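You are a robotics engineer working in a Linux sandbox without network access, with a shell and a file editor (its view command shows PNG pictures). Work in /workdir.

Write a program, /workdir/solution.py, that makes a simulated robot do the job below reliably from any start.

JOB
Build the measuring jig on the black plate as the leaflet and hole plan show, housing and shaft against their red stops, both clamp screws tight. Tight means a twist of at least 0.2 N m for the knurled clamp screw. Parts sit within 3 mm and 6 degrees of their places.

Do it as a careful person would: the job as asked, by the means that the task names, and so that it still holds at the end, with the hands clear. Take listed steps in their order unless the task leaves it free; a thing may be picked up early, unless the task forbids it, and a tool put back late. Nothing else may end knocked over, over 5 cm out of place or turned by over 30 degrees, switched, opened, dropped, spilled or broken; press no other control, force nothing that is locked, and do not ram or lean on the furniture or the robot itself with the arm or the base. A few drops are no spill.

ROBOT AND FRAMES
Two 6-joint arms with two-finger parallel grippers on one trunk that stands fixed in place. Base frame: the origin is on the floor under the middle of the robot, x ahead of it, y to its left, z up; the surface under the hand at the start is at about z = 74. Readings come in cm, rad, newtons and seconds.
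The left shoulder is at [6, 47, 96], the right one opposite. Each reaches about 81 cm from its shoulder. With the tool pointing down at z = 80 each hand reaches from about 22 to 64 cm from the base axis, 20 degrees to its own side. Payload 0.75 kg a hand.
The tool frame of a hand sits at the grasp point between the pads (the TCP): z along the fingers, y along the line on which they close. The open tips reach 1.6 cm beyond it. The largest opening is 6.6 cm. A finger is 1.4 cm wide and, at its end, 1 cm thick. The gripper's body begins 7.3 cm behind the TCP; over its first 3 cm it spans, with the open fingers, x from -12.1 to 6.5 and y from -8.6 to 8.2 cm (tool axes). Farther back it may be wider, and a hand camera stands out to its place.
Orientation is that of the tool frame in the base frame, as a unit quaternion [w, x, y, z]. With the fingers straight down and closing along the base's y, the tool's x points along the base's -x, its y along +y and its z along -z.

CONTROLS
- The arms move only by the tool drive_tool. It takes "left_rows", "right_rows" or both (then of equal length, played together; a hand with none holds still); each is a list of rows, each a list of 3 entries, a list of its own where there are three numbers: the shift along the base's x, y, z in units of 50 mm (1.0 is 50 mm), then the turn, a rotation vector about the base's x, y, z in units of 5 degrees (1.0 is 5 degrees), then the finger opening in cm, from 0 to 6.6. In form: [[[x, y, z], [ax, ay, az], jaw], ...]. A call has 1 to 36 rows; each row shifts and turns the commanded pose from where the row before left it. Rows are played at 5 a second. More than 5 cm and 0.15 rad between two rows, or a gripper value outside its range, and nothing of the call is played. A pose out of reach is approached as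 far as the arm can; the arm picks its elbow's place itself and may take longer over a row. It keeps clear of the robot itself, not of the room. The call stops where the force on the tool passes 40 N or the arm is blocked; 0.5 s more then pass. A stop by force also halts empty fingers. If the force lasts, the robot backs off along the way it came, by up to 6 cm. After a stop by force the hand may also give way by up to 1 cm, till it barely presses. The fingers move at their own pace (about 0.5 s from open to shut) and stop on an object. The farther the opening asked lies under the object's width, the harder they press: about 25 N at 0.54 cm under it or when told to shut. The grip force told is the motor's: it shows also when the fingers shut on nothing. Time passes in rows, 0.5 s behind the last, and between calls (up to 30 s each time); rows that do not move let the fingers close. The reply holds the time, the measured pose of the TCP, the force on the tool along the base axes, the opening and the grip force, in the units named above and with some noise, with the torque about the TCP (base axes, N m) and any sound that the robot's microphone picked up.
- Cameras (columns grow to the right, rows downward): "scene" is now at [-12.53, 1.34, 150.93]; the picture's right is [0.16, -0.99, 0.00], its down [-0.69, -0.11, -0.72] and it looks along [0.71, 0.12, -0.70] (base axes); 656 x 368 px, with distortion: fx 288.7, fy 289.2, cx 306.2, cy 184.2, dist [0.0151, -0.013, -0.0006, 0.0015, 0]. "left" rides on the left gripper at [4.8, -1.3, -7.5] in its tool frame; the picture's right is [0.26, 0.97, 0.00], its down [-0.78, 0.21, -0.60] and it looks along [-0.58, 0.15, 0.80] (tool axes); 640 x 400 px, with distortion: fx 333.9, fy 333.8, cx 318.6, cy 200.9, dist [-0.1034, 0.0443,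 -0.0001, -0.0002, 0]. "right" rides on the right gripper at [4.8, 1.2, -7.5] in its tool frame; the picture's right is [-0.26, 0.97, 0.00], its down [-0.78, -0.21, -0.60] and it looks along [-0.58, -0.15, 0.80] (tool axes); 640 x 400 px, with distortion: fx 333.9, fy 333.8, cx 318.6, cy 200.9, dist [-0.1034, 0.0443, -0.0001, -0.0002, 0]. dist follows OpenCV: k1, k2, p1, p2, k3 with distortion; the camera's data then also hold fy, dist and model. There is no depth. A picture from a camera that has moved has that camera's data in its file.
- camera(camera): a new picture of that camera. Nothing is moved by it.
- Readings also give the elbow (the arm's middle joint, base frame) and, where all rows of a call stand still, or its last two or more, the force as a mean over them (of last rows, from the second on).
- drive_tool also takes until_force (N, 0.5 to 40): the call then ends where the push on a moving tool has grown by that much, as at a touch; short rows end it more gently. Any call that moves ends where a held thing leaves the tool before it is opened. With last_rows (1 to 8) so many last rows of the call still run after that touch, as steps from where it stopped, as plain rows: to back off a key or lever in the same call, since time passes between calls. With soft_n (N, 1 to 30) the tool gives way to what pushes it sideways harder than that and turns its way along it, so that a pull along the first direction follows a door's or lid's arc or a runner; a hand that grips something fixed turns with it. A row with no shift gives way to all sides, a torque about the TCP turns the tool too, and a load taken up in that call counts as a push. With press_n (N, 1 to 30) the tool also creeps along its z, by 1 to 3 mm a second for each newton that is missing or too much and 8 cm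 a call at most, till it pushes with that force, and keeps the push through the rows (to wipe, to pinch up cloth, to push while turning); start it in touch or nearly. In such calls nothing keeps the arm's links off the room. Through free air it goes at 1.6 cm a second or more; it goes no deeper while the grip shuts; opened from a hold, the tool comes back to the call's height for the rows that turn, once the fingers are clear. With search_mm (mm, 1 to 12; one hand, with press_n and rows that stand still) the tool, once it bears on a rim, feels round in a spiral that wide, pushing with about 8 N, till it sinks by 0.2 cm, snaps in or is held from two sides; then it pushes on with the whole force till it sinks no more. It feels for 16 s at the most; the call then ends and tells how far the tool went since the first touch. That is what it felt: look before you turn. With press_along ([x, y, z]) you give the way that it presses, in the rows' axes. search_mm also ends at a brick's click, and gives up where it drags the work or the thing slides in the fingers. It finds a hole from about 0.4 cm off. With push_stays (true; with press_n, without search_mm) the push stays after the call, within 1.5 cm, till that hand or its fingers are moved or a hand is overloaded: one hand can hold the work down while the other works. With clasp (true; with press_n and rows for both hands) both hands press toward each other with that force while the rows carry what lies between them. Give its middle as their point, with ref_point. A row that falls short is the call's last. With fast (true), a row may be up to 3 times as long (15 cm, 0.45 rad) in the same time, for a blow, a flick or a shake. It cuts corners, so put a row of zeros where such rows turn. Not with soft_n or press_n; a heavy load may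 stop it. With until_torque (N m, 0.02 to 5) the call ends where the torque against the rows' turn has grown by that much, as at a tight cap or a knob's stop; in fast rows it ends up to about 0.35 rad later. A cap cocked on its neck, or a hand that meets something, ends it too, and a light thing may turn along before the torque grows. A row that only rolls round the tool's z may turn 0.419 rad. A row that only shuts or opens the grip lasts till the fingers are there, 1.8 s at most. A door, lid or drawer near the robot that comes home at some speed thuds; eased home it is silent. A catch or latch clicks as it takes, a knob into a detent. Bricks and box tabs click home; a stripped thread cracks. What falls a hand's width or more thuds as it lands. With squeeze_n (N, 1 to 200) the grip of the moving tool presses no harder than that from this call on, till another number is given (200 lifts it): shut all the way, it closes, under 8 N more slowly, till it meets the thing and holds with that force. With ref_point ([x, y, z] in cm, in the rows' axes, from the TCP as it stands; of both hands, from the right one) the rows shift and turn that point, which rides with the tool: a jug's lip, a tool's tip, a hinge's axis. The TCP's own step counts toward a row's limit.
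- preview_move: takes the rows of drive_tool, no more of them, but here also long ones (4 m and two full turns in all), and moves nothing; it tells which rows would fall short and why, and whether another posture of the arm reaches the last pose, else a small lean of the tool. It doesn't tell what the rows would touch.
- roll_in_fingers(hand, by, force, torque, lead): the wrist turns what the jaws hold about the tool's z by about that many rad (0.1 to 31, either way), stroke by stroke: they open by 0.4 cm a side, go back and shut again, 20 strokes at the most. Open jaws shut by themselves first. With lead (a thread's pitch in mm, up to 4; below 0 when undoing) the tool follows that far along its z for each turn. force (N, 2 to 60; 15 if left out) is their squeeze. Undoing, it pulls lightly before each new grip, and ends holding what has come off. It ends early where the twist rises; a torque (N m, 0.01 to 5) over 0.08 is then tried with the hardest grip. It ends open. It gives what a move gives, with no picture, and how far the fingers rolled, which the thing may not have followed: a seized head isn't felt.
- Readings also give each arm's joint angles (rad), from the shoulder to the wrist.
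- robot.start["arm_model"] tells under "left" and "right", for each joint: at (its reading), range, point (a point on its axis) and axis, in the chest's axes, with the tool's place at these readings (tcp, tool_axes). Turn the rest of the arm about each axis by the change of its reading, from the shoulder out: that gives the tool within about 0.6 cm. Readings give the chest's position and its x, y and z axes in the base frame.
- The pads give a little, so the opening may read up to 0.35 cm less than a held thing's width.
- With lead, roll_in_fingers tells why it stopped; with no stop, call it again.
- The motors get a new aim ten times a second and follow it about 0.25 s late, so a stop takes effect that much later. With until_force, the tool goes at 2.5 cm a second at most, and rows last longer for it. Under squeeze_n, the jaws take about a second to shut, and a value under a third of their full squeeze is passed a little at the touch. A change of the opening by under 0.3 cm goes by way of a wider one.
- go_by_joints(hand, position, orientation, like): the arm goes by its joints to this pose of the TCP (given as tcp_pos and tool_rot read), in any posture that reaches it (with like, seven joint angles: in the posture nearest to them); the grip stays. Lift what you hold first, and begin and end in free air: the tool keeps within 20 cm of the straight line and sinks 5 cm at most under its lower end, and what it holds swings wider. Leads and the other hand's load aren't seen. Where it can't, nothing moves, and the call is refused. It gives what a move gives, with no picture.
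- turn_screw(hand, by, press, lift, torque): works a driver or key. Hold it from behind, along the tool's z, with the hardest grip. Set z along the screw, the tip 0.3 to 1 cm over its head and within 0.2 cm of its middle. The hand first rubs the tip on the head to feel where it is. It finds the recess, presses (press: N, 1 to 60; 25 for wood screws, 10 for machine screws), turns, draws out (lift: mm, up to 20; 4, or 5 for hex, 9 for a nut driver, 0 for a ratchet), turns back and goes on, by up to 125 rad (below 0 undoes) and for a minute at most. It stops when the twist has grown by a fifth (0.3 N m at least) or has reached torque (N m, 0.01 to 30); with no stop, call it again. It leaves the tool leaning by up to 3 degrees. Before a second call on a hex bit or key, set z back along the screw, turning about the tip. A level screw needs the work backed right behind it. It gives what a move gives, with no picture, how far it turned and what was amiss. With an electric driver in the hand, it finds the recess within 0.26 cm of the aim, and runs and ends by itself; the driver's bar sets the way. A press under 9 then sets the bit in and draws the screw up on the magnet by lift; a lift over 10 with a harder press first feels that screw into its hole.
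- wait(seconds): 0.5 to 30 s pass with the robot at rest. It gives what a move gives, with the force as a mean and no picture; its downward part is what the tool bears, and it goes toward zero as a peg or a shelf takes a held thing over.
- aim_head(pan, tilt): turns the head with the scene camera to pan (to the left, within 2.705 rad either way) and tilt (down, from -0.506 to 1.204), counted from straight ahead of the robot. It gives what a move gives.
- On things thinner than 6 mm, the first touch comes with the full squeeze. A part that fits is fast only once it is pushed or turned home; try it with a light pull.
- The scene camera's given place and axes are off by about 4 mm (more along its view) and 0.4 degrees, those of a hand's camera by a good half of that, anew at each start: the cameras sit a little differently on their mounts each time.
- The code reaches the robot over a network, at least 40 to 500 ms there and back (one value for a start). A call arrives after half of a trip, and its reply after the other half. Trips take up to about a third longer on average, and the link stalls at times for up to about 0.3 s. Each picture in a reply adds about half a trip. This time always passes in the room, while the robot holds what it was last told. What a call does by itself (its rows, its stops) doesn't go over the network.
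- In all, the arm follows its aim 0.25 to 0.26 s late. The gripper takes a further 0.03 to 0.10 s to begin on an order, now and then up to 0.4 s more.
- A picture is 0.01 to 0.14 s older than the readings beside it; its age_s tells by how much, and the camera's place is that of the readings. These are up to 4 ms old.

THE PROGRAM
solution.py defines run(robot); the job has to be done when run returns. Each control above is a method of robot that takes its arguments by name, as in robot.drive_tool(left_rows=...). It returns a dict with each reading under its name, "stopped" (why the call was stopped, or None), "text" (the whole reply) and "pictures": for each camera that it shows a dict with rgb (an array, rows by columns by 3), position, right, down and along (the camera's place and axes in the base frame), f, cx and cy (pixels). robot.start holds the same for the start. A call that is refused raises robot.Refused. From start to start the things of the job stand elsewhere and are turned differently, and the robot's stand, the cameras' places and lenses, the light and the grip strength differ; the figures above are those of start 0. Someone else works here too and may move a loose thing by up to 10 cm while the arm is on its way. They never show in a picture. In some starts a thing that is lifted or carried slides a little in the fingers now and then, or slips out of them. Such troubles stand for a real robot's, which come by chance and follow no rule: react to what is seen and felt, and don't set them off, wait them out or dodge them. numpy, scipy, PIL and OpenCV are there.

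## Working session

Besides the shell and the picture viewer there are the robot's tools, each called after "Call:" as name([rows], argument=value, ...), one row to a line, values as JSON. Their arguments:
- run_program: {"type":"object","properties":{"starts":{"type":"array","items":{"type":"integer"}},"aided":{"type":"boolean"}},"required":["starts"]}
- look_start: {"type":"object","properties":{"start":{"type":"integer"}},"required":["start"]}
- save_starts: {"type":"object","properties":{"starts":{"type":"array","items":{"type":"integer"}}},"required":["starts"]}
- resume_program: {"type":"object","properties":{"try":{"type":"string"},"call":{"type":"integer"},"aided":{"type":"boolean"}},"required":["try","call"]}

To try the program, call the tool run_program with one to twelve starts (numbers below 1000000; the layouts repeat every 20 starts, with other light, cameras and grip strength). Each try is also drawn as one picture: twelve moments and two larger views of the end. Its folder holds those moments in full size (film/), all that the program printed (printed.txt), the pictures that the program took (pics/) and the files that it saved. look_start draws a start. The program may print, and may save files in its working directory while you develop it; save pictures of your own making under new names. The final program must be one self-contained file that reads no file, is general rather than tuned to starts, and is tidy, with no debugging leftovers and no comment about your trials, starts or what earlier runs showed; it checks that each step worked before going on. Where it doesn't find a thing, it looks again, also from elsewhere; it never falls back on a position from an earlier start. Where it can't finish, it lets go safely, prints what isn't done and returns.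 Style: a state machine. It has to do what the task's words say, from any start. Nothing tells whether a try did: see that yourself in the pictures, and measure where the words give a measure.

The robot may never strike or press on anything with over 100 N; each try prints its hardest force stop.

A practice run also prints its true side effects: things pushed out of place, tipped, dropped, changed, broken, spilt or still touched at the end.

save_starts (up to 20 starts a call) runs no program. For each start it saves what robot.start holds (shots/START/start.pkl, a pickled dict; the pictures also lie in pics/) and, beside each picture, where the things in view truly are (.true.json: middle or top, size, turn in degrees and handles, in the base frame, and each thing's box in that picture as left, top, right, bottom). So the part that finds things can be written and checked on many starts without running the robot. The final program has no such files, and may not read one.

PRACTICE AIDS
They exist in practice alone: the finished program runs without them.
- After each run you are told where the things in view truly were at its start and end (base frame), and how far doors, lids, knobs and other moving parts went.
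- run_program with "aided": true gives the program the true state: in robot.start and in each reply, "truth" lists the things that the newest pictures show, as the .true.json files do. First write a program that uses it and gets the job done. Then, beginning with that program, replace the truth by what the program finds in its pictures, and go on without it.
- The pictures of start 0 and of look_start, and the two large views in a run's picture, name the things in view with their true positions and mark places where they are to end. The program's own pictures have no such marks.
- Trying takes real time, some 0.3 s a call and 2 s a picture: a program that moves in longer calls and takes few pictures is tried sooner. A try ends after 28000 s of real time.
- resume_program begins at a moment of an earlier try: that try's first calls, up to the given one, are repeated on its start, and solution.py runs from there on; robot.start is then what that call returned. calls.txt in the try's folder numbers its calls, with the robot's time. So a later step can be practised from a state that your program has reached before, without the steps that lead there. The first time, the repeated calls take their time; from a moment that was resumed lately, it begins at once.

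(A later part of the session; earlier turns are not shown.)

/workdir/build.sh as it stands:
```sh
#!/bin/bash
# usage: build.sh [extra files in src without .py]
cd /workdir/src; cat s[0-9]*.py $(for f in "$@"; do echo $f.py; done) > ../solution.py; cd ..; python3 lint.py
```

```bash
cd /workdir; cat src/s60_work.py
```

```text
# ---------------------------------------------------------------------------------------------
# Hand work, with a look before and after each step
# ---------------------------------------------------------------------------------------------

TIGHT, DRY_STROKES = 0.2, 2
SEEKS = [(0.12, 0, WAG), (0.22, 0, WAG), (0.12, -0.15, 1.4 * WAG), (0.3, 0, 1.4 * WAG), (0.12, 0.15, 1.8 * WAG),
         (0.22, -0.15, 1.8 * WAG), (0.03, 0, 1.8 * WAG)]
MOST_MENDINGS = 5


def squared(shape, pose):
    """The pose leaned about the shape's middle till its most upright axis is plumb."""
    axis = pose[:3, np.abs(pose[Z, :3]).argmax()]
    return nudged(pose @ shift(*shape.centre), np.r_[0, 0, 0, np.cross(axis * np.sign(axis[Z]), UP)]) @ shift(*-shape.centre)


class Worker:
    """Carries out moves. `width` is how wide the thing in the hand is between the fingers."""

    def __init__(self, cell):
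        self.cell, self.width = cell, 0.0

    def approach(self, arm, tool, opening):
        """Bring the hand down to this pose from the free air above it."""
        arm.trim = np.zeros(6)
        self.cell.travel(arm, self.cell.way_up(arm, tool, SKY - 0.5)[-1])
        if opening != arm.jaw:
            arm.set_jaw(opening)
        arm.slide(tool, 1.5)

    def trimmed(self, view):
        """The view; where it shows the plate's rings, they set it and its arm right."""
        arm = view.arm
        if arm.held:
            arm.held.pose = view.tool @ arm.grip
        holes = PLAIN_HOLES[~hidden(self.cell.bodies(), place(view.pose), PLAIN_HOLES)]
        found = pose_from_rings(view, view.pose, holes, (0.12, 0.003), 2)
        if found is not None:
            foot = inverse(arm.foot(arm.base, arm.errors))
            LOG('   trim', found[2], gap(view.pose, found[0]) * [10, 10, 10, 57, 57, 57])
            arm.trim = arm.trim + backward(foot @ found[0] @ inverse(arm.lens())) - backward(foot @ view.tool)
            view.update()
        else:
            LOG('   no rings', len(holes))
        return view

    def locate(self, thing, views, reaches=WIDE_REACHES):
        """Set the thing's pose to what the views show, plumb unless it clearly leans. A thing that is
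        not there is forgotten."""
        kind, shape, pose, bodies = thing.kind, thing.shape, thing.pose, self.cell.bodies(thing)

        def attempt(start, lean):
            found, support, extent = fit(shape, start, views, (0.5, 0.5, 0.12, lean, lean, 0.15), bodies, reaches)
            return support * extent / (extent + 0.7) + 0.04 * (lean < 0.01), kind.levelled(found)

        starts = [kind.levelled(pose)]
        if kind is SCREWS and pose[Z, Z] > 0.9:
            starts += list(pose @ TOPPLING)
        elif len(views) == 2 and (kind.spigot or kind is STRAPS):
            middle = shift(*kind.filling.mean(0))
            starts.append(starts[0] @ middle @ turn(Y if kind.spigot else Z, np.pi) @ inverse(middle))
        for guesses in (starts, [moved(start, jump) for start in starts[:2] for jump in 0.8 * grid([-1, 1], [-1, 1], [0])]):
            fits = [attempt(guess, 0.05) for guess in guesses]
            fits += [attempt(squared(shape, start), 0.003) for start in (starts[0], max(fits, key=first)[1])
                     if np.abs(start[Z, :3]).max() > np.cos(0.1)]
            merit, found = max(fits, key=first)
            LOG('   locate', ['%.2f' % one[0] for one in fits], gap(pose, kind.nearest_twin(found, pose)) * [10, 10, 10, 57, 57, 57], place(found))
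            if merit > SURE:
                thing.pose = kind.nearest_twin(found, pose)
                return
        self.cell.forget(thing)
        raise Setback('the %s is not where it was' % kind.name)

    def take(self, move):
        """Close in on the thing, looking at it on the way, and grip it."""
        thing, arm, self.width = move.thing, move.arm, move.width
        thing.pose = thing.kind.nearest_twin(thing.pose, move.tool @ inverse(move.hold))
        hold, pad, views = inverse(thing.pose) @ move.tool, shift(*PAD), []

        def goal():
            tool = thing.pose @ hold
            reached = within_limits(arm.joints_for(tool), -0.005)
            return tool if reached else moved(move.tool, gap(move.tool @ pad, tool @ pad)[:3])

        with self.cell.trying(move.tool):
            self.approach(arm, backed_off(move.tool, 5), min(move.width + JAW_ROOM, FULL_OPENING))
        for distance in (2.2, 0.35):
            views.append(HandView(arm))
            self.locate(thing, views)
            if (np.abs(gap(move.tool, thing.pose @ hold)) > np.repeat([0.7, 0.14], 3)).any():
                raise Setback('the %s has shifted' % thing.kind.name)
            with self.cell.trying(move.tool):
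                arm.slide(backed_off(goal(), distance), 0.8)
        with self.cell.trying(move.tool):
            for allowed in (0.25, 0.6):
                arm.settle(pad, goal() @ pad, across=0.1)
                self.locate(thing, views + [HandView(arm)], WIDE_REACHES[3:])
                off = gap(pad, inverse(arm.tool()) @ thing.pose @ move.hold @ pad) * [1, 0, 1, 0, 1, 0]
                LOG('   off', off * [10, 10, 10, 57, 57, 57])
                if length(off[:3]) < allowed:
                    break
            else:
                raise Setback('the fingers do not get to the %s' % thing.kind.name)
            arm.set_jaw(0.0, 5)
            LOG('   grip', off * [10, 10, 10, 57, 57, 57], arm.opening, move.width, arm.reply[arm.side + '_grip_force'])
            arm.held, arm.grip = thing, nudged(pad, off) @ inverse(move.hold @ pad)
            self.width = max(arm.opening, 0.7) if move.rough else move.width
            self.feel(arm)

    def lift(self, arm):
        """Draw what the hand has gripped out of any hole that it stands in."""
        arm.load, start = arm.held.kind.mass, arm.tool() @ arm.grip
        way = start[:3, Z] if start[Z, Z] > 0.9 else UP
        arm.hoist(arm.grip, moved(start, (arm.held.kind.spigot + 0.6) * way), way)
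        self.feel(arm)

    def holds(self, arm):
        """Whether the fingers have a proper hold. A thing that has slipped out of them, or that they
        have gripped badly and not lifted, is given up and forgotten."""
        if -0.5 < arm.opening - self.width < 0.35:
            return True
        if arm.opening > 0.3 and arm.load:
            self.width = arm.opening
        else:
            arm.held.pose = arm.tool() @ arm.grip
            self.cell.forget(arm.held)
            self.open(arm)
        return False

    def feel(self, arm):
        name = arm.held.kind.name
        if not self.holds(arm):
            raise Setback('the fingers have no proper hold of the %s' % name)

    def open(self, arm, room=JAW_ROOM):
        """Ease the fingers off the thing, let it settle, and open them."""
        arm.held, arm.load = None, 0.0
        arm.set_jaw(min(self.width + 0.3, FULL_OPENING), 3)
        arm.set_jaw(min(self.width + room, FULL_OPENING), 4)

    def check_grip(self, arm, spread=1.0):
        """See how the hand lies to the plate, and how the thing lies in the hand."""
        self.feel(arm)
        shape, view = arm.held.shape, self.trimmed(HandView(arm))
        own = [View(view.picture, arm.lens(), finger_bodies(np.eye(4), arm.opening), 0.003)]
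        pivot, down = apply(inverse(arm.grip), PAD[None])[0], -view.tool[Z, :3] * [1, 0, 1]
        best = fit(shape, arm.grip, own, spread * np.array([0.07, 0.12, 0.07, 0.015, 0.025, 0.015]), pivot=pivot)
        initial = best
        if best[1] < 0.75:
            starts = [shift(*PAD + slid * down) @ turn(Y, angle) @ shift(*-PAD) @ arm.grip
                      for slid in (0, 0.35, 0.7) for angle in (0, -0.15, 0.15, -0.35, 0.35)]
            other = max((fit(shape, start, own, (0.25, 0.08, 0.25, 0.015, 0.12, 0.015), pivot=pivot) for start in starts),
                        key=lambda one: one[1] * one[2] / (one[2] + 0.5))
            best = other if other[1] > best[1] + 0.1 else best
        LOG('   in hand %.2f %.2f %.1f' % (initial[1], best[1], best[2]), gap(arm.grip @ shift(*pivot), best[0] @ shift(*pivot)) * [10, 10, 10, 57, 57, 57], arm.opening)
        if best[1] > 0.45:
            arm.grip = best[0]
        arm.held.pose = view.tool @ arm.grip
        return view

    def strap_offset(self, seat, view):
        """For a screw's seat: how far the hole in its strap lies from the thread."""
        strap = next(thing for thing in self.cell.things
                     if thing.kind is STRAPS and thing.seat and thing.seat.name == seat.name)
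        pose, support, extent = self.in_seat(strap, strap.seat, [view])
        LOG('   strap %.2f %.1f' % (support, extent), strap.seat.miss(pose) * [10, 10, 10, 57, 57, 57])
        if extent > 4:
            if support < 0.45 or length(strap.seat.miss(pose)[:3]) > 0.4:
                raise Setback('the strap at %s has shifted' % seat.name)
            strap.pose = pose
        return strap.seat.miss(strap.pose)[:3] * [1, 1, 0]

    def insert(self, arm, seat, stance, view):
        """Feel the thing's tip into its hole, or its hole on to the pin. A screw is left just above its thread."""
        target, screw = stance @ seat.tip, seat.kind is SCREWS
        for pattern in SEEKS:
            point = arm.grip @ seat.tip
            mouth = moved(target, seat.depth * UP + (self.strap_offset(seat, view) if screw else 0))
            if arm.seek(point, mouth, *pattern):
                height = arm.press(point, target, WAG / 2, 0.4 if screw else -0.6)
                LOG('   pressed %.2f' % height, gap(target, arm.tool() @ point) * [10, 10, 10, 57, 57, 57])
                if height < (0.4 if screw else 0.3) and length(gap(target, arm.tool() @ point)[:2]) < 0.42:
                    return arm.settle(point, moved(target, 0.15 * UP), 0.07, 0.15, 5) if screw else arm.relax()
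            else:
                LOG('   missed')
            arm.hoist(point, moved(mouth, 0.4 * UP))
            view = self.check_grip(arm, 0.6)
        raise Setback('the %s does not go in at %s' % (seat.kind.name, seat.name))

    def lay(self, arm, seat, stance):
        """Set the thing down, a little short of its stops if it has any."""
        if seat.push.any():
            arm.slide(moved(stance, 0.7 * UP - 0.45 * seat.push) @ inverse(arm.grip))
            self.check_grip(arm, 0.5)
        height = arm.press(arm.grip @ seat.tip, moved(stance @ seat.tip, -0.2 * seat.push))
        LOG('   laid %.2f' % height, gap(stance, arm.tool() @ arm.grip) * [10, 10, 10, 57, 57, 57])
        arm.relax()

    def push_home(self, arm, seat):
        """Slide the gripped thing against the stops of its seat. Arm and pads give, so the camera tells how
        far it has got; while it sticks, the aim runs ahead."""
        lead, before = np.zeros(6), np.zeros(6)
        for _ in range(16):
            view = self.trimmed(HandView(arm))
            pose, support, _ = self.in_seat(arm.held, seat, [view])
            if support > SURE:
                arm.grip = inverse(view.tool) @ pose
            pose = view.tool @ arm.grip
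            LOG('   pushed %.2f' % support, seat.gaps(pose) * 10, lead * [10, 10, 10, 57, 57, 57])
            if (np.abs(seat.gaps(pose) + STOP_LEAN) < 0.06).all():
                break
            miss = (seat.miss(pose) - np.r_[STOP_LEAN * seat.push, 0, 0, 0]) * np.r_[seat.push, 0, 0, len(seat.stops) > 1]
            sticks = (miss * before > 0) & (np.abs(miss) > 0.7 * np.abs(before))
            lead, before = np.where(sticks, lead - 0.6 * miss, 0.5 * lead * (miss * before > 0)), miss
            arm.edge(arm.grip, nudged(pose, np.clip(lead, -0.25, 0.25) - np.clip(0.7 * miss, -0.15, 0.15)), False, False)

    def put(self, arm, seat, stance):
        thing, planned = arm.held, arm.grip
        above = moved(stance, (seat.depth + seat.hover) * UP - 0.45 * seat.push)
        with self.cell.trying(stance @ inverse(arm.grip)):
            self.approach(arm, above @ inverse(arm.grip), 0.0)
        view = self.check_grip(arm)
        reached = within_limits(arm.joints_for(stance @ inverse(arm.grip)), -0.005)
        if not reached or (np.abs(gap(planned, arm.grip)) > np.repeat([0.5, 0.12], 3)).any():
            stance = Planner(self.cell, thing).stance(arm, inverse(arm.grip), self.width, seat)
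            if stance is None:
                raise Setback('the %s has slid too far in the fingers' % thing.kind.name)
            return self.put(arm, seat, stance)
        with self.cell.trying(stance @ inverse(arm.grip)):
            if seat.depth:
                self.insert(arm, seat, stance, view)
            else:
                self.lay(arm, seat, stance)
        if seat.stops:
            self.push_home(arm, seat)
        self.release(arm, seat)

    def shove(self, move):
        """Bring a thing that lies nearly right against its stops, without lifting it."""
        move.thing.mendings += 1
        self.take(move)
        self.push_home(move.arm, move.seat)
        self.release(move.arm, move.seat)

    def release(self, arm, seat):
        """Let go, and note where the thing has come to be and whether that is its place in the jig."""
        thing = arm.held
        thing.pose = arm.tool() @ arm.grip
        self.open(arm, Planner(self.cell, thing).jaw_room(arm.tool(), self.width) if seat in JIG else JAW_ROOM)
        arm.slide(backed_off(arm.tool(), 4.5), 0.8)
        views = [self.trimmed(HandView(arm))]
        if seat in JIG:
            pose, support, extent = self.in_seat(thing, seat, views)
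            LOG('   confirm %.2f %.1f' % (support, extent), seat.miss(pose) * [10, 10, 10, 57, 57, 57], seat.gaps(pose) * 10)
            if support > SURE and seat.takes(pose, 0.2 * (thing.kind is SCREWS or thing.mendings >= MOST_MENDINGS)):
                thing.pose, thing.seat, thing.mishaps = pose, seat, 0
                return
        self.locate(thing, views)
        if seat in JIG:
            raise Setback('the %s is not well seated at %s' % (thing.kind.name, seat.name))

    def in_seat(self, thing, seat, views):
        """Fit a thing that should be in this seat, free to move the way that the seat lets it."""
        starts, pivot = [thing.kind.nearest_twin(seat.pose, thing.pose)], None
        if thing.kind is SCREWS:
            spread = (0.2, 0.2, 0.06, 0.03, 0.03, 0.1)
        elif thing.kind.spigot:
            spread = (0.02, 0.02, 0.03, 0.05, 0.05, 0.1) if thing.seat else (0.03, 0.03, 0.3, 0.02, 0.02, 0.1)
            pivot = (0, 0, -1)
        else:
            spread = (0.3, 0.3, 0.03, 0.01, 0.01, 0.1)
            starts.append(moved(starts[0], gap(starts[0], thing.pose)[:3] * [1, 1, 0]))
        fits = [fit(thing.shape, start, views, spread, self.cell.bodies(thing), pivot=pivot) for start in starts]
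        return max(fits, key=lambda one: one[1])

    def inspect(self, settled):
        """Look over the jig from several sides. Returns the things that are out of place, and the views.
        Things that can still be put right are judged more strictly than the `settled` ones."""
        cell, wrong = self.cell, []
        things = [thing for thing in cell.things if thing.seat and thing.kind is not SCREWS]
        cell.views = []
        plan = cell.plan_views(np.array([thing.middle() for thing in things]), 3, distance=21)
        views = [self.trimmed(cell.look_from(arm, joints)) for arm, joints in plan]
        for thing in things:
            covered = heights(cell.bodies(thing), place(thing.pose)[None, :2])[0] > thing.middle()[Z]
            pose, support, extent = self.in_seat(thing, thing.seat, views)
            LOG('   inspect', thing.kind.name, thing.seat.name, covered, '%.2f %.1f' % (support, extent), thing.seat.miss(pose) * [10, 10, 10, 57, 57, 57], thing.seat.gaps(pose) * 10)
            if extent > 5 and not (covered and thing.kind.spigot):
                thing.pose = pose if support > 0.45 else thing.pose
                if support < 0.45 or not thing.seat.takes(pose, 0.08 if thing in settled else 0.04):
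                    wrong.append(thing)
        for thing, stop in itertools.product(things, things):
            if stop.seat.name in thing.seat.stops and thing not in wrong and stop not in wrong:
                apart = distance_to([(thing.shape, thing.pose)], apply(stop.pose, np.array([2.3 * UP]))).min() - 0.6
                LOG('   apart', stop.seat.name, '%.2f' % apart)
                wrong += [stop] * bool(apart > 0.15)
        return wrong, views

    def let_go(self, arm):
        """Put down what the hand holds, wherever it can."""
        self.cell.rise(arm)
        planner = Planner(self.cell, arm.held)
        found = planner.way_out(arm, inverse(arm.grip), self.width, planner.on_mat(arm.held.kind.lies, [arm]))
        if found:
            return self.put(arm, *found)
        tool = planner.dump(arm)
        with self.cell.trying(tool):
            self.approach(arm, moved(tool, 1.5 * UP), 0.0)
        self.drop(arm)

    def sweep(self, move):
        arm, thing = move.arm, move.thing
        self.approach(arm, moved(move.start, 3 * UP), 0.0)
        arm.slide(moved(move.start, 0.4 * UP))
        arm.settle(shift(*PAD), move.start @ shift(*PAD), 0.15)
        thing.pose = moved(thing.pose, (place(move.end) - place(move.start)) / 2)
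        self.cell.forget(thing)
        arm.slide(move.end, 0.4, learn=False)
        arm.slide(moved(move.end, 0.5 * unit(place(move.start) - place(move.end)) + 0.5 * UP))

    def drop(self, arm):
        """Lower the hand and what it holds on to whatever is under them, and let go."""
        thing, points = arm.held, apply(arm.tool(), self.cell.outline(arm)[0])
        room = (points[:, Z] - heights(self.cell.bodies(thing), points[:, :2])).min()
        arm.slide(moved(arm.tool(), (0.1 - room) * UP), learn=False)
        thing.pose = arm.tool() @ arm.grip
        self.cell.forget(thing)
        self.open(arm)
        arm.slide(backed_off(arm.tool(), 4.5), 0.8)

    def sight_screw(self, arm, screw):
        """See how far down the screw has gone."""
        view, start = self.trimmed(HandView(arm)), shift(*HOLES[screw.seat.name]) @ shift(z=screw.pose[Z, 3])
        pose, support, _ = fit(SCREW, start, [view], (0.05, 0.05, 0.15, 0.02, 0.02, 0.01), self.cell.bodies(screw))
        LOG('   screw %.2f' % support, place(pose), 'expected %.2f' % screw.pose[Z, 3], np.arccos(pose[2, 2]) / DEG)
        if support < 0.45:
            self.cell.forget(screw)
            raise Setback('the screw is no longer in its hole')
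        screw.pose = moved(start, gap(start, pose)[Z] * UP)

    def stroke(self, arm, screw, holds, dry):
        """Grip the screw's head, unless the stroke is to be dry, and turn through these holds. Returns
        the twist that the wrist reads at the end."""
        pad, axis = shift(*PAD), shift(*HOLES[screw.seat.name])
        levels = screw.pose[Z, 3] - (not dry) * THREAD_PITCH * ARC_STEP * np.arange(len(holds)) / (2 * np.pi)
        tools = axis @ shift(z=np.maximum(levels, SCREW_SEATED)) @ holds
        arm.settle(pad, tools[0] @ pad, 0.1, 0.15, 5)
        if not dry:
            arm.set_jaw(0.0, 5)
        played = arm.follow(arm.joints_for(moved(tools, -0.1 * UP)), learn=False)
        twist = arm.tool()[:3, Z] @ arm.reply[arm.side + '_moment'] / arm.tool()[Z, Z]
        LOG('   stroke', arm.opening, 'twist %.2f' % twist, arm.reply[arm.side + '_moment'], arm.reply[arm.side + '_ft_force'], gap(tools[-1] @ pad, arm.tool() @ pad) * [10, 10, 10, 57, 57, 57])
        screw.pose = axis @ shift(z=max(levels[-1], SCREW_SEATED))
        arm.relax()
        arm.set_jaw(SCREWS.widths[0] + JAW_ROOM, 3)
        if not played:
            raise Setback('the stroke round the screw was cut short')
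        return twist

    def strokes(self, screw, longest, dry=0):
        """Stroke after stroke round the screw's head, the first few of them dry, with a look now and then.
        Yields the turns made so far and the latest twist; the fingers are open then."""
        arm, holds = Planner(self.cell, screw).arc(longest)
        turns = (len(holds) - 1) * ARC_STEP / (2 * np.pi)
        LOG('  arc', arm.side, turns * 360, np.arccos(min(1, -holds[0, 2, 2])) / DEG, holds[0, 2, 0])
        self.approach(arm, backed_off(shift(*place(screw.pose)) @ holds[0], 2), SCREWS.widths[0] + JAW_ROOM)
        self.sight_screw(arm, screw)
        arm.slide(screw.pose @ holds[0])
        for count in itertools.count(1 - dry):
            twist = self.stroke(arm, screw, holds, count < 1)
            if count % 3 == 0:
                self.sight_screw(arm, screw)
            yield max(count, 0) * turns, twist
            arm.find_aim()
            arm.insist(arm.follow(arm.joints_for(moved(screw.pose @ holds[::-1], 0.1 * UP))))

    def run_down(self, screw):
        """Turn the screw in long strokes till it is nearly down."""
        for turns, _ in self.strokes(screw, 150 * DEG):
            if screw.pose[Z, 3] < SCREW_NEARLY_DOWN:
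                return
            if turns > 2.6 and screw.pose[Z, 3] > SCREW_STANDING - 0.1:
                screw.seat = None
                raise Setback('the thread does not take the screw')
            if turns > 7:
                raise Setback('the screw does not go down')

    def tighten(self, screw):
        """Turn the screw in short strokes at the hardest grip till the fingers slip round its head. The twist
        beyond that of the wrist's own friction shows this. It reads low once the pads have relaxed, so a
        lesser one counts if it lasts for a whole turn after the thread has run out."""
        twists, thread = [], max(screw.pose[Z, 3] - SCREW_SEATED, 0) / THREAD_PITCH
        for turns, twist in self.strokes(screw, 45 * DEG, DRY_STROKES):
            twists.append(twist)
            beyond = np.array(twists[DRY_STROKES:]) - np.mean(twists[:DRY_STROKES])
            firm = len(beyond) >= 4 and beyond[-4:].mean() > TIGHT and beyond[-4:].min() > 0.7 * TIGHT
            lasting = turns > thread + 1.2 and beyond[-8:].mean() > 0.5 * TIGHT
            if (firm or lasting) and screw.pose[Z, 3] < SCREW_NEARLY_DOWN:
                screw.tight = True
                return
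            if turns > thread + 2.5:
                raise Setback('the screw does not tighten')
```

```bash
cd /workdir; cat src/s70_job.py; cat tx.py
```

```text
# ---------------------------------------------------------------------------------------------
# The job
# ---------------------------------------------------------------------------------------------

MOST_STEPS, MOST_SETBACKS = 160, 10


class Foreman:
    """Decides what is to be moved next."""

    def __init__(self, cell):
        self.cell, self.checked = cell, {}

    def loose(self):
        return [thing for thing in self.cell.things if thing.kind.loose and thing.seat is None]

    def open_seats(self):
        return [seat for seat in JIG if all(thing.seat is not seat for thing in self.cell.things)]

    def slack_screws(self):
        return [thing for thing in self.cell.things if thing.kind is SCREWS and thing.seat and not thing.tight]

    def resting_on(self, thing):
        """The thing and all that would have to come off the jig before it."""
        pile = [thing]
        for other in sorted((other for other in self.cell.things if other.seat), key=lambda other: JIG.index(other.seat)):
            if any(one.seat.bears(other.seat) for one in pile):
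                pile.append(other)
        return pile

    def settled(self):
        """The things in the jig that are not to be put right any more."""
        return [thing for thing in self.cell.things if thing.seat
                and any(other.threaded() or other.mendings >= MOST_MENDINGS for other in self.resting_on(thing))]

    def aside(self, thing):
        """A move that takes the thing to where it can wait, or else one that helps toward that."""
        planner = Planner(self.cell, thing)
        seat = next(seat for seat in self.open_seats() + FULL_JIG if seat.kind is thing.kind)
        return planner.first_move(seat, direct=False) or planner.rescue()

    def early_move(self):
        """Bring out a thing that the jig would stand in the way of by the time that it is needed."""
        for thing in self.loose():
            seats = self.open_seats()
            turns = [k for k, seat in enumerate(seats) if seat.kind is thing.kind]
            if turns and self.checked.get(thing) is not thing.pose and thing.mishaps < 4:
                before = seats[:turns[-1]]
                gone = {seat.kind for seat in before} - {thing.kind}
                then = [other for other in self.cell.things if other.seat or other.kind not in gone]
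                built = [Thing(seat.kind, seat.pose) for seat in before]
                later = Planner(self.cell, thing, then + built).grasp_cost(thing.pose)
                hindered = later > 5 and later >= Planner(self.cell, thing, then).grasp_cost(thing.pose) + 1
                move = self.aside(thing) if hindered else None
                if move:
                    return move
                self.checked[thing] = thing.pose

    def next_move(self, seat):
        """A move toward filling the seat: with a thing for it, or with one that is in the way."""
        things = [thing for thing in self.loose() if thing.kind is seat.kind]
        planners = [Planner(self.cell, thing) for thing in things]
        moves = list(filter(None, (planner.shove(seat) or planner.first_move(seat) for planner in planners)))
        if moves:
            return min(moves, key=lambda move: move.cost + 3 * move.thing.mishaps)
        for thing in things:
            nearness = {other: min(length(other.middle() - at) for at in (thing.middle(), place(seat.pose)))
                        for other in self.loose() if other is not thing}
            near = sorted((other for other in nearness if nearness[other] < 14), key=nearness.get)[:4]
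            for count in range(1, len(near) + 1):
                staying = [other for other in self.cell.things if other not in near[:count]]
                if Planner(self.cell, thing, staying).first_move(seat):
                    move = self.aside(near[count - 1])
                    if move:
                        return move
        return next(filter(None, (planner.rescue() for planner in planners)), None)


class Job:
    """The state machine. Each state is a method that returns the next one; a setback in any of them
    leads to `recover`. `subject` is the thing being worked on, `flaws` are those that cannot be mended."""

    def __init__(self, robot):
        self.robot, self.cell = robot, Cell(robot)
        self.foreman, self.worker = Foreman(self.cell), Worker(self.cell)
        self.move, self.subject, self.inspection_due, self.flaws = None, None, False, []
        self.steps, self.in_a_row = 0, 0

    def run(self, state=None):
        state = state or self.prepare
        while state is not None:
            MARK(self, state)
            try:
                state = state()
            except Exception as trouble:
                print('Setback:', trouble)
                LOG('SETBACK', trouble, '' if isinstance(trouble, Setback) else traceback.format_exc())
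                self.in_a_row += 1
                state = {self.give_up: self.withdraw, self.withdraw: self.report, self.report: None}.get(state, self.recover)

    def prepare(self):
        self.cell.draw_back()
        self.cell.find_work()
        return self.survey

    def survey(self):
        self.cell.search(ALL_KINDS, rounds=3)
        return self.choose

    def search(self):
        cell, lost = self.cell, self.cell.lost
        cell.views, cell.lost = [], None
        cell.search([lost.kind] if lost else [self.foreman.open_seats()[0].kind], lost and lost.middle())
        if lost:
            found = [thing for thing in cell.things if thing.kind is lost.kind][-1]
            found.mishaps, found.mendings, found.rescues = lost.mishaps, lost.mendings, lost.rescues
        return self.choose

    def choose(self):
        seats, self.subject, self.steps = self.foreman.open_seats(), None, self.steps + 1
        if self.steps > MOST_STEPS:
            return self.give_up
        if self.cell.lost:
            return self.search
        if self.inspection_due and len(seats) < len(JIG):
            return self.inspect
        for screw in self.foreman.slack_screws():
            if screw.mishaps < 6 and all(seat.kind is SCREWS for seat in seats):
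                self.subject = screw
                return self.run_down if screw.pose[Z, 3] > SCREW_NEARLY_DOWN else self.tighten
        if not seats:
            return self.withdraw
        if not any(thing.kind is seats[0].kind for thing in self.foreman.loose()):
            return self.search
        self.move = self.foreman.early_move() or self.foreman.next_move(seats[0])
        if self.move is None:
            self.cell.forget(next(thing for thing in self.foreman.loose() if thing.kind is seats[0].kind))
            raise Setback('no way to bring a %s to %s' % (seats[0].kind.name, seats[0].name))
        self.subject = self.move.thing
        if isinstance(self.move, Sweep):
            return self.sweep
        return self.shove if self.move.stance is None else self.fetch

    def fetch(self):
        self.subject.rescues += self.move.rough
        self.worker.take(self.move)
        self.worker.lift(self.move.arm)
        return self.put

    def put(self):
        self.worker.put(self.move.arm, self.move.seat, self.move.stance)
        if self.subject.seat:
            self.in_a_row = 0
            self.inspection_due = self.subject.kind in (HOUSINGS, STRAPS, SCREWS)
        return self.choose

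    def shove(self):
        self.worker.shove(self.move)
        self.in_a_row, self.inspection_due = 0, True
        return self.choose

    def sweep(self):
        self.subject.rescues += 1
        self.worker.sweep(self.move)
        return self.choose

    def run_down(self):
        self.worker.run_down(self.subject)
        return self.tighten

    def tighten(self):
        self.worker.tighten(self.subject)
        self.in_a_row, self.inspection_due = 0, True
        return self.choose

    def inspect(self):
        self.inspection_due, settled = False, self.foreman.settled()
        wrong, views = self.worker.inspect(settled)
        self.flaws = [thing for thing in wrong if thing in settled]
        mendable = [thing for thing in wrong if thing not in settled]
        piles = [[one] if Planner(self.cell, one).shove(one.seat) else self.foreman.resting_on(one) for one in mendable]
        for thing in sum(piles, []):
            thing.seat = None
        for thing in mendable:
            thing.mendings += thing.kind not in (SHAFTS, HOUSINGS)
            print('The %s has to be put right.' % thing.kind.name)
            self.worker.locate(thing, views)
        return self.choose

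    def recover(self):
        if self.subject:
            self.subject.mishaps += 1
            self.subject, self.inspection_due = None, True
        if self.in_a_row >= MOST_SETBACKS:
            return self.give_up
        for arm in self.cell.arms:
            if arm.held:
                self.worker.holds(arm)
            if arm.held and not arm.load:
                self.worker.open(arm)
            if arm.held:
                self.worker.let_go(arm)
        return self.choose if self.cell.mat is not None else self.prepare

    def give_up(self):
        for arm in self.cell.arms:
            if arm.held:
                self.worker.drop(arm)
        return self.withdraw

    def withdraw(self):
        if self.cell.working:
            self.cell.park(self.cell.working)
        return self.report

    def report(self):
        undone = ['%s at %s' % (seat.kind.name, seat.name) for seat in self.foreman.open_seats()]
        undone += ['the screw at %s is not tight' % screw.seat.name for screw in self.foreman.slack_screws()]
        undone += ['the %s at %s is out of place' % (thing.kind.name, thing.seat.name) for thing in self.flaws if thing.seat]
        print('Not done: ' + '; '.join(undone) if undone else 'The jig is built.')


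def run(robot):
    Job(robot).run()
# stress with execution on an ideal robot that has joint limits: python3 tx.py SEED N [dump]
import sys,os
argv=sys.argv[:]; sys.argv=[argv[0],argv[1],'0']
from ts import *
import dv
G=dv.__dict__; G['fit']=lambda shape,pose,views,*a,**k:(pose,.9,10.); G['MARK']=lambda *a:None; G['LOG']=lambda *a,**k:None
G['pose_from_rings']=lambda *a:None
Arm.press=lambda s,p,t,w=0,e=0:(s.edge(p,t),0.)[1]
Arm.seek=lambda s,p,m,*a:(s.settle(p,m),s.slide(moved(m,-.5*UP)@inverse(p)),True)[2]
LO=np.array([-3.05,-1.22,0.03,-3.05,-2.2,-3.05]); HI=np.array([3.05,1.82,2.9,3.05,2.2,3.05])
only=eval(argv[3]) if len(argv)>3 and argv[3]!='dump' else None
bad=0
for n in only or range(int(argv[2])):
    s=make(n)
    if not s: continue
    k,c,F,th,seat=s; fk=c.robot; job=Job(fk); job.cell=job.foreman.cell=job.worker.cell=c; c.failures=[]; notes=[]
    for a in c.arms: fk.cmd[a.side]=a.shoulder@forward(a.aim)
    def drive(**kw):
        for a in c.arms:
            for row in kw.get(a.side+'_rows',[]):
                j0=backward(inverse(a.shoulder)@fk.cmd[a.side]); out=Fake.drive_tool(fk,**{a.side+'_rows':[row]}); j=backward(inverse(a.shoulder)@fk.cmd[a.side])
                if (j<LO).any() or (j>HI).any() or np.abs(j-j0).max()>1.5: notes.append('limit %s'%j.round(2)); out['out of reach']=1; break
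        for a in c.arms:
            if out[a.side+'_opening']==0: out[a.side+'_opening']=job.worker.width-.14
            out[a.side+'_grip_force']=0
        return out
    fk.drive_tool=drive; t=time.process_time(); res='FAIL'
    for _ in range(14):
        m=F.next_move(seat)
        if m is None: res='NOWAY'; break
        try:
            if isinstance(m,Sweep): job.worker.sweep(m); m.thing.pose=m.after; c.things.append(m.thing); m.thing.rescues+=1; continue
            job.worker.take(m); job.worker.lift(m.arm)
            if 'dump' in argv:
                c.rise(m.arm); pl=Planner(c,m.thing); T=pl.dump(m.arm); P=T@m.arm.grip
                print(n,nm(th.kind),m.arm.side,place(T).round(0),tl(T),'fall %.2f'%(apply(P,th.shape.corners)[:,2].min()-TABLE),'up',P[2,:3].round(2),bool(pl.way_out(m.arm,m.hold,m.width,pl.on_mat(th.kind.lies,[m.arm]))))
                job.worker.approach(m.arm,moved(T,1.5*UP),0.); job.worker.drop(m.arm); res='OK'; break
            job.worker.put(m.arm,m.seat,m.stance)
        except Setback as e:
            notes.append('%s %s %s'%(e,m.arm.side,tl(m.tool)))
            if m.arm.held: m.arm.held=None; m.arm.load=0
            if len(notes)>5: break
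        if m.thing.seat and m.thing is th: res='OK'; break
    if notes or res!='OK': print(n,'L%d'%k,nm(th.kind),res,notes[:4],'%.0f'%(time.process_time()-t)); bad+=1
print('bad',bad)
```

```bash
cd /workdir; export OPENBLAS_NUM_THREADS=1; ./build.sh xh xs; (timeout 400 python3 -u tx.py 6 30 dump > a.txt 2>&1 &) ; timeout 500 python3 -u smoke.py 2 2>&1 | tail -8; sleep 5; cat a.txt
```

```text
UNDEFINED EXP in run
The jig is built.
1082 6257
peak MB 156
0 vee left [-8. 57.  1.]  22d fall 0.30 up [-0.98  0.    0.2 ] True
1 strap right [ -4. -29.   1.]  22c fall 0.30 up [-0.01  0.    1.  ] True
2 vee left [-9. 58.  1.]  42d fall 0.30 up [-1.   -0.03 -0.02] True
3 stop left [-11.  58.   2.]   0c fall 0.30 up [-0.2   0.    0.98] True
4 stop left [-13.  51.   1.]  22d fall 0.27 up [-0.98  0.    0.2 ] True
5 shaft right [  6. -57.   1.]   0c fall 0.14 up [ 0.98  0.   -0.2 ] True
6 shaft right [  6. -51.   1.]   0d fall 0.14 up [ 0.98  0.   -0.2 ] True
7 screw right [-15. -28.   2.]  22c fall 0.23 up [-0.86  0.47  0.19] True
8 ball left [-15.   3.   2.]  22d fall 0.26 up [0.21 0.   0.98] True
9 stop left [-15.  -6.   3.]   0d fall 0.30 up [ 0. -0.  1.] True
10 heel left [-10.  57.   2.]   0d fall 0.30 up [0. 0. 1.] True
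11 strap right [-15. -12.   0.]   0d fall 0.30 up [-0. -0.  1.] True
12 housi right [ -9. -25.   2.]  42c fall 0.30 up [-0.04  0.02  1.  ] True
```

```bash
cd /workdir; cat t54.py; cat ts.py; cat a.txt | tail -20; cat src/s20_arm.py
```

```text
from tp import *
c=load(14); run='023_start54'; P=pics(run); ims=[]
cams=[l.split() for l in open('runs/%s/calls.txt'%run) if 'camera' in l]; print(len(cams),len(P))
for k in range(len(P)-46,len(P)-24):
    p=picture(run,k+1); side=P[k][:-4].split('_')[1]
    if side!='scene':
        a=[a for a in c.arms if a.side==side][0]; T=camera_pose(p)@inverse(a.mount); print(P[k],cams[k][:2],place(T)-centre(54),backward(inverse(a.shoulder)@T))
    im=cv2.resize(p['rgb'],(384,240)); cv2.putText(im,P[k],(5,15),0,.5,(255,255,0)); ims.append(im)
save(ims[-12:],4)
# stress: one thing displaced at a random time; plan until it is seated
from tp import *
from map import draw
seed=int(sys.argv[1]); N=int(sys.argv[2]); LS=[0,1,5,8,11,14,16,18,2,3,6,7,10,12,17]
only=[int(a) for a in sys.argv[3].split(',')] if len(sys.argv)>3 else None
def make(n):
    r=np.random.default_rng(seed*1000+n); k=LS[r.integers(len(LS))]; c=load(k); F=Foreman(c)
    j=r.integers(18)
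    for seat in JIG[:j]:
        C=[t for t in F.loose() if t.kind is seat.kind]; th=C[r.integers(len(C))] if C else Thing(seat.kind,seat.pose); th.pose,th.seat=seat.pose,seat; c.things=list(dict.fromkeys(c.things+[th]))
    C=[t for t in F.loose() if t.kind is JIG[j].kind]
    if not C: return None
    th=C[r.integers(len(C))]; K=th.kind
    while 1:
        a,d=r.uniform(0,6.3),r.uniform(3,10); at=th.middle()+d*np.array([np.cos(a),np.sin(a),0]); lie=K.lies[r.integers(len(K.lies))] if r.random()<.4 else K.lies[0]
        ly=turn(Z,r.uniform(0,6.3))@lie@shift(*-K.shape.centre); P=shift(at[0],at[1],TABLE-apply(ly,K.shape.corners)[:,2].min())@ly
        sk=apply(P,K.shape.skin)
        if distance_to(Planner(c,th).obstacles,sk+[0,0,.05]).min()>.2 and within(c.seen_mat,sk,1).all(): break
    th.pose=P
    for o in C:
        if o is not th: c.things.remove(o)
    return k,c,F,th,JIG[j]
for n in only or range(N):
    s=make(n)
    if not s: continue
    k,c,F,th,seat=s; t=time.process_time(); print(n,'L%d'%k,nm(th.kind),th.middle().round(1),'up %.1f'%th.pose[2,2],end=':'); ok=False
    for _ in range(14):
        m=F.next_move(seat)
        if m is None: break
        step(c,F,seat,m)
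        if m.thing.seat: ok=True; break
    print(' OK' if ok else ' FAIL','%.0f'%(time.process_time()-t))
    if not ok: save([draw(c)],1,'/tmp/f_%d_%d.png'%(seed,n))
0 vee left [-8. 57.  1.]  22d fall 0.30 up [-0.98  0.    0.2 ] True
1 strap right [ -4. -29.   1.]  22c fall 0.30 up [-0.01  0.    1.  ] True
2 vee left [-9. 58.  1.]  42d fall 0.30 up [-1.   -0.03 -0.02] True
3 stop left [-11.  58.   2.]   0c fall 0.30 up [-0.2   0.    0.98] True
4 stop left [-13.  51.   1.]  22d fall 0.27 up [-0.98  0.    0.2 ] True
5 shaft right [  6. -57.   1.]   0c fall 0.14 up [ 0.98  0.   -0.2 ] True
6 shaft right [  6. -51.   1.]   0d fall 0.14 up [ 0.98  0.   -0.2 ] True
7 screw right [-15. -28.   2.]  22c fall 0.23 up [-0.86  0.47  0.19] True
8 ball left [-15.   3.   2.]  22d fall 0.26 up [0.21 0.   0.98] True
9 stop left [-15.  -6.   3.]   0d fall 0.30 up [ 0. -0.  1.] True
10 heel left [-10.  57.   2.]   0d fall 0.30 up [0. 0. 1.] True
11 strap right [-15. -12.   0.]   0d fall 0.30 up [-0. -0.  1.] True
12 housi right [ -9. -25.   2.]  42c fall 0.30 up [-0.04  0.02  1.  ] True


# ---------------------------------------------------------------------------------------------
# One arm: its calibrated model and a controller that allows for the friction in its joints
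# ---------------------------------------------------------------------------------------------

FULL_OPENING = 6.6
SAGGING_JOINTS = [1, 2, 3, 4]
OFFSETS, LENS, SAG, FOOT = slice(0, 6), slice(6, 12), slice(12, 16), slice(16, 22)
ERROR_SPREAD = np.repeat([0.04, 0.18, 0.004, 0.002, 0.35, 0.005], [6, 3, 3, 4, 3, 3])
WAIST, UPPER_JOINT, ELBOW, EASY_JOINTS = 0, 1, 2, [0, 3, 4, 5]
WAG, SHOULDER_END = 0.01, 1.405
LAG_RANGE = np.array([0.006, 0.03, 0.02, 0.008, 0.008, 0.008])


class Setback(Exception):
    """A step did not work; the state machine looks again and tries anew."""


def camera_pose(picture):
    """Where the robot says that the camera of this picture is, in the base frame."""
    axes = np.array([picture['right'], picture['down'], picture['along']]).T
    return pose_from(Rotation.from_matrix(axes).as_matrix(), picture['position'])


class Arm:
    """`errors` holds how far the joints' readings, the camera's mount and the arm's foot are off,
    and how much the links sag. `trim` is what the latest sight of the plate added to the joints."""

    def __init__(self, robot, side):
        self.robot, self.side = robot, side
        chest = np.array(robot.start['chest position'])
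        self.shoulder = shift(*(chest + robot.start['arm_model'][side]['point'][1]))
        self.mount = inverse(self.read_tool(robot.start)) @ camera_pose(robot.start['pictures'][side])
        self.base = np.eye(4)
        self.errors, self.trim = np.zeros(len(ERROR_SPREAD)), np.zeros(6)
        self.load, self.jaw = 0.0, FULL_OPENING
        self.held, self.grip = None, None
        self.lag_learnt = np.zeros((2, 6))
        self.take(robot.start)
        self.aim, self.aim_known, self.elbow_rests = self.joints.copy(), False, False

    def read_tool(self, reply):
        w, x, y, z = reply[self.side + '_tool_rot']
        return pose_from(Rotation.from_quat([x, y, z, w]).as_matrix(), reply[self.side + '_tcp_pos'])

    def take(self, reply):
        self.reply = reply
        self.joints = backward(inverse(self.shoulder) @ self.read_tool(reply))
        self.opening = reply[self.side + '_opening']

    def bending(self, joints, errors, load):
        angles = np.zeros(np.shape(joints)) + errors[OFFSETS]
        angles[..., SAGGING_JOINTS] += errors[SAG] * weight_torques(joints, load)[..., SAGGING_JOINTS]
        return angles

    def foot(self, base, errors):
        return nudged(base @ self.shoulder, errors[FOOT])

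    def tool(self, joints=None):
        """True pose of the tool in the world at these readings."""
        joints = self.joints if joints is None else joints
        return self.foot(self.base, self.errors) @ forward(joints + self.trim + self.bending(joints, self.errors, self.load))

    def joints_for(self, tool):
        """The readings at which the tool truly has this pose."""
        true = backward(inverse(self.foot(self.base, self.errors)) @ tool)
        joints = true - self.trim - self.bending(true - self.errors[OFFSETS], self.errors, self.load)
        joints[..., 2] = np.where(true[..., 2] > 0, joints[..., 2], 0.0)
        return joints

    def lens(self, errors=None):
        """True pose of the camera in the tool frame."""
        return nudged(self.mount, (self.errors if errors is None else errors)[LENS])

    def lag(self, joints, way):
        """How far the command must lie from the joints for them to slide the given way (-1 or 1); at 0
        friction holds them most surely."""
        torque = weight_torques(joints, self.load)
        middle = torque * [0, -2.65, -1.6, 0, -1.0, 0] + [0, -6, 0, 0, 0, 0]
        half = np.abs(torque) * [0, 1.45, 2.3, 0, 1.0, 0] + [2, 8.5, 1, 2.5, 2.5, 2.5]
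        return (middle + way * half) / 1000 + (self.lag_learnt[1] * (1 + way) + self.lag_learnt[0] * (1 - way)) / 2

    def play(self, aims, jaws=None, **options):
        """Send the command through these joint angles, one to a row unless that is too long a step.
        Returns whether all rows were played."""
        jaws = np.full(len(aims), self.jaw) if jaws is None else jaws
        rows = []
        for aim, jaw in zip(np.minimum(aims, np.where(np.arange(6) == UPPER_JOINT, SHOULDER_END, np.inf)), jaws):
            for count in itertools.count(2):
                poses = forward(np.linspace(self.aim, aim, count))
                steps = gap(poses[:-1], poses[1:])
                if length(steps[:, :3]).max() < 4.5 and length(steps[:, 3:]).max() < 0.14:
                    break
            rows += [[(step[:3] / 5).tolist(), (step[3:] / DEG / 5).tolist(), float(jaw)] for step in steps]
            self.aim = aim
        self.jaw = float(jaws[-1])
        for first in range(0, len(rows), 36):
            self.take(self.robot.drive_tool(**{self.side + '_rows': rows[first:first + 36]}, **options))
            if self.reply['stopped'] or any('out of reach' in key or 'fall' in key for key in self.reply):
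                self.lose_aim()
                return False
        return True

    def lose_aim(self):
        self.aim = self.joints + self.lag(self.joints, 0)
        self.aim_known = False

    def find_aim(self):
        """In free air: set the command to a known pose close to where the hand is. Rows only give
        steps, so a stop or the sum of many small errors leaves the command unknown."""
        guess = np.clip(self.joints + self.lag(self.joints, -1), JOINT_LOW, JOINT_HIGH - 0.01)
        joints = self.aim if self.aim_known else guess
        tool = self.shoulder @ forward(joints)
        x, y, z, w = Rotation.from_matrix(tool[:3, :3]).as_quat()
        try:
            before = self.joints
            self.take(self.robot.go_by_joints(hand=self.side, position=place(tool).tolist(), orientation=[w, x, y, z],
                                              like=self.reply[self.side + '_joint angles']))
            LOG('    sync', self.aim_known, (self.joints - before) * 1000, self.lag_learnt.ravel() * 1000)
        except self.robot.Refused as trouble:
            LOG('   !! refused', trouble)
            return
        self.aim, self.aim_known, self.elbow_rests = joints, True, False

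    def follow(self, path, learn=True, **options):
        """Lead the joints through these readings. Each joint's slack is taken up before it turns."""
        before, self.elbow_rests = self.joints, False
        path = np.vstack([before, path])
        lag = np.clip(self.aim - before, self.lag(before, -1), self.lag(before, 1))
        aims, way = [], np.zeros(6)
        for k in range(1, len(path)):
            ahead = path[min(k + 2, len(path) - 1)] - path[k - 1]
            way = np.where(np.abs(ahead) > 0.0006, np.sign(ahead), way)
            lag = np.where(way != 0, self.lag(path[k], way), lag)
            if k == 1 and len(path) > 2:
                aims.append(before + lag)
            aims.append(path[k] + lag)
        if not self.play(aims + aims[-1:], **options):
            return False
        if learn:
            self.learn(path[-1], way)
        return True

    def learn(self, wanted, way):
        """After a move through free air: correct the lags by what the joints fell short."""
        miss = np.clip(wanted - self.joints, -0.01, 0.01) * [0.5, 0.6, 0.6, 0.4, 0.4, 0.4]
        self.lag_learnt = np.clip(self.lag_learnt + np.array([way < -0.9, way > 0.9]) * miss, -LAG_RANGE, LAG_RANGE)

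    def insist(self, played):
        if not played:
            raise Setback('the %s arm was stopped: %s' % (self.side, self.reply['stopped'] or 'out of reach'))

    def line(self, goal, pace=0.6):
        """Readings along the straight way from the tool's pose to the goal, `pace` cm to a row."""
        start = self.tool()
        step = gap(start, goal)
        count = int(max(length(step[:3]) / pace, length(step[3:]) / 0.1)) + 1
        return self.joints_for(np.array([nudged(start, step * k / count) for k in range(1, count + 1)]))

    def slide(self, goal, pace=0.6, **options):
        path = self.line(goal, pace)
        if (path[:, ELBOW] < 0.15).any() or path[-1, UPPER_JOINT] > SHOULDER_END + 0.025 or (np.abs(path[:, 5]) > 3.04).any():
            raise Setback('a move would leave the reach of the arm')
        self.insist(self.follow(path, **options))

    def edge(self, point, target, upright=True, learn=True, wag=0.0):
        """One small step of `point` (a pose in the tool frame) toward the target. The elbow rests, and
        so does the stiff shoulder unless the step is to go up or down. The waist may wag on the way."""
        now, free = self.tool() @ point, EASY_JOINTS + [UPPER_JOINT] if upright else EASY_JOINTS
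        rates = gap(now, self.tool(self.joints + 0.001 * np.eye(6)[free]) @ point) / 0.001
        weights = np.array([1, 1, 1 if upright else 0.1, 1.5, 1.5, 1.5])
        step = np.zeros(6)
        step[free] = np.linalg.lstsq(np.vstack([rates.T * weights[:, None], 0.6 * np.eye(len(free))]),
                                     np.r_[gap(now, target) * weights, np.zeros(len(free))], rcond=None)[0]
        way, wanted = np.clip(step / 0.002, -1, 1), self.joints + step
        if upright:
            way[UPPER_JOINT] = np.sign(step[UPPER_JOINT])
        if wag:
            way[WAIST] = 1
        aim = wanted + self.lag(wanted, way)
        aim[ELBOW] = self.aim[ELBOW] if self.elbow_rests else aim[ELBOW]
        self.insist(self.play(aim + np.outer([0, wag, 0, -wag, -wag, 0] if wag else [0, 0], np.eye(6)[WAIST])))
        self.elbow_rests = True
        if learn:
            self.learn(wanted, way)
        LOG('    edge', 'want', gap(now, target)[:3] * 10, 'left', gap(self.tool() @ point, target) * [10, 10, 10, 57, 57, 57], 'F', self.reply[self.side + '_ft_force'], 'dq', (wanted - self.joints) * 1000, learn, wag)

    def settle(self, point, target, across=0.1, height=0.12, tries=6):
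        """Correct until `point` is at the target, or the hand has come down on something."""
        heights = []
        for _ in range(tries):
            miss = gap(self.tool() @ point, target)
            heights.append(-miss[Z])
            if len(heights) > 2 and min(heights[-3:]) > max(height, heights[-3] - 0.06):
                break
            if length(miss[:2]) > 0.8 or length(miss[3:]) > 2.5 * DEG:
                self.slide(target @ inverse(point))
            elif abs(miss[Z]) > height or length(miss[:2]) > across:
                self.edge(point, target, abs(miss[Z]) > height)
            else:
                break

    def hoist(self, point, target, way=UP):
        """Raise `point` to the height of the target, keeping it on the line that leads there this way."""
        for _ in range(9):
            below = gap(self.tool() @ point, target)[Z]
            if below > 0.15:
                self.edge(point, moved(target, min(1.0 - below, 0.2) * way), learn=False)

    def press(self, point, target, wag=0.0, enough=-0.6):
        """Lower `point` straight toward the target till it sinks no more, or is low enough; returns how far
        above the target that is."""
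        height, stalls = gap(target, self.tool() @ point)[Z], 0
        while stalls < 3 and height > enough:
            lead = np.clip(0.6 * height, 0.3 + 0.1 * stalls, 0.7)
            self.edge(point, moved(target, (height - lead) * UP), learn=False, wag=wag * (stalls > 0 and height > 0.2))
            before, height = height, gap(target, self.tool() @ point)[Z]
            stalls = stalls + 1 + (height < 0.15) if before - height < 0.07 else 0
        return height

    def seek(self, point, mouth, short, aside, wag):
        """Draw `point` lightly over the surface, outward from `short` of the mouth of a hole, `aside` of it
        and wagging. Returns whether it has dropped in."""
        outward = unit((place(mouth) - place(self.base @ self.shoulder)) * [1, 1, 0])
        mouth, along, stalls = moved(mouth, aside * np.cross(UP, outward)), -short, 0
        self.settle(point, moved(mouth, along * outward + 0.3 * UP), 0.12, 0.22, 4)
        miss = gap(mouth, self.tool() @ point)
        for _ in range(14):
            height = miss[Z]
            below = moved(mouth, along * outward + (height - 0.3 - 0.04 * min(stalls, 3)) * UP)
            self.edge(point, below, learn=False, wag=wag * (height < 0.22))
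            miss = gap(mouth, self.tool() @ point)
            LOG('      along %.2f at %.2f %.2f h %.2f' % (along, miss[:3] @ outward, np.cross(outward, miss[:3])[Z], miss[Z]))
            if miss[Z] < -0.45:
                return True
            if height - miss[Z] < 0.07:
                stalls += 1
                along += 0.09 * (miss[Z] < 0.3)
                if stalls > 1 and max(along, miss[:3] @ outward) > 0.3:
                    break
        return False

    def relax(self):
        """Stop pushing on what the hand touches."""
        self.insist(self.play([self.joints + self.lag(self.joints, 0)] * 2))

    def set_jaw(self, opening, rows=3, **options):
        self.insist(self.play([self.aim] * rows, np.full(rows, opening), **options))
```

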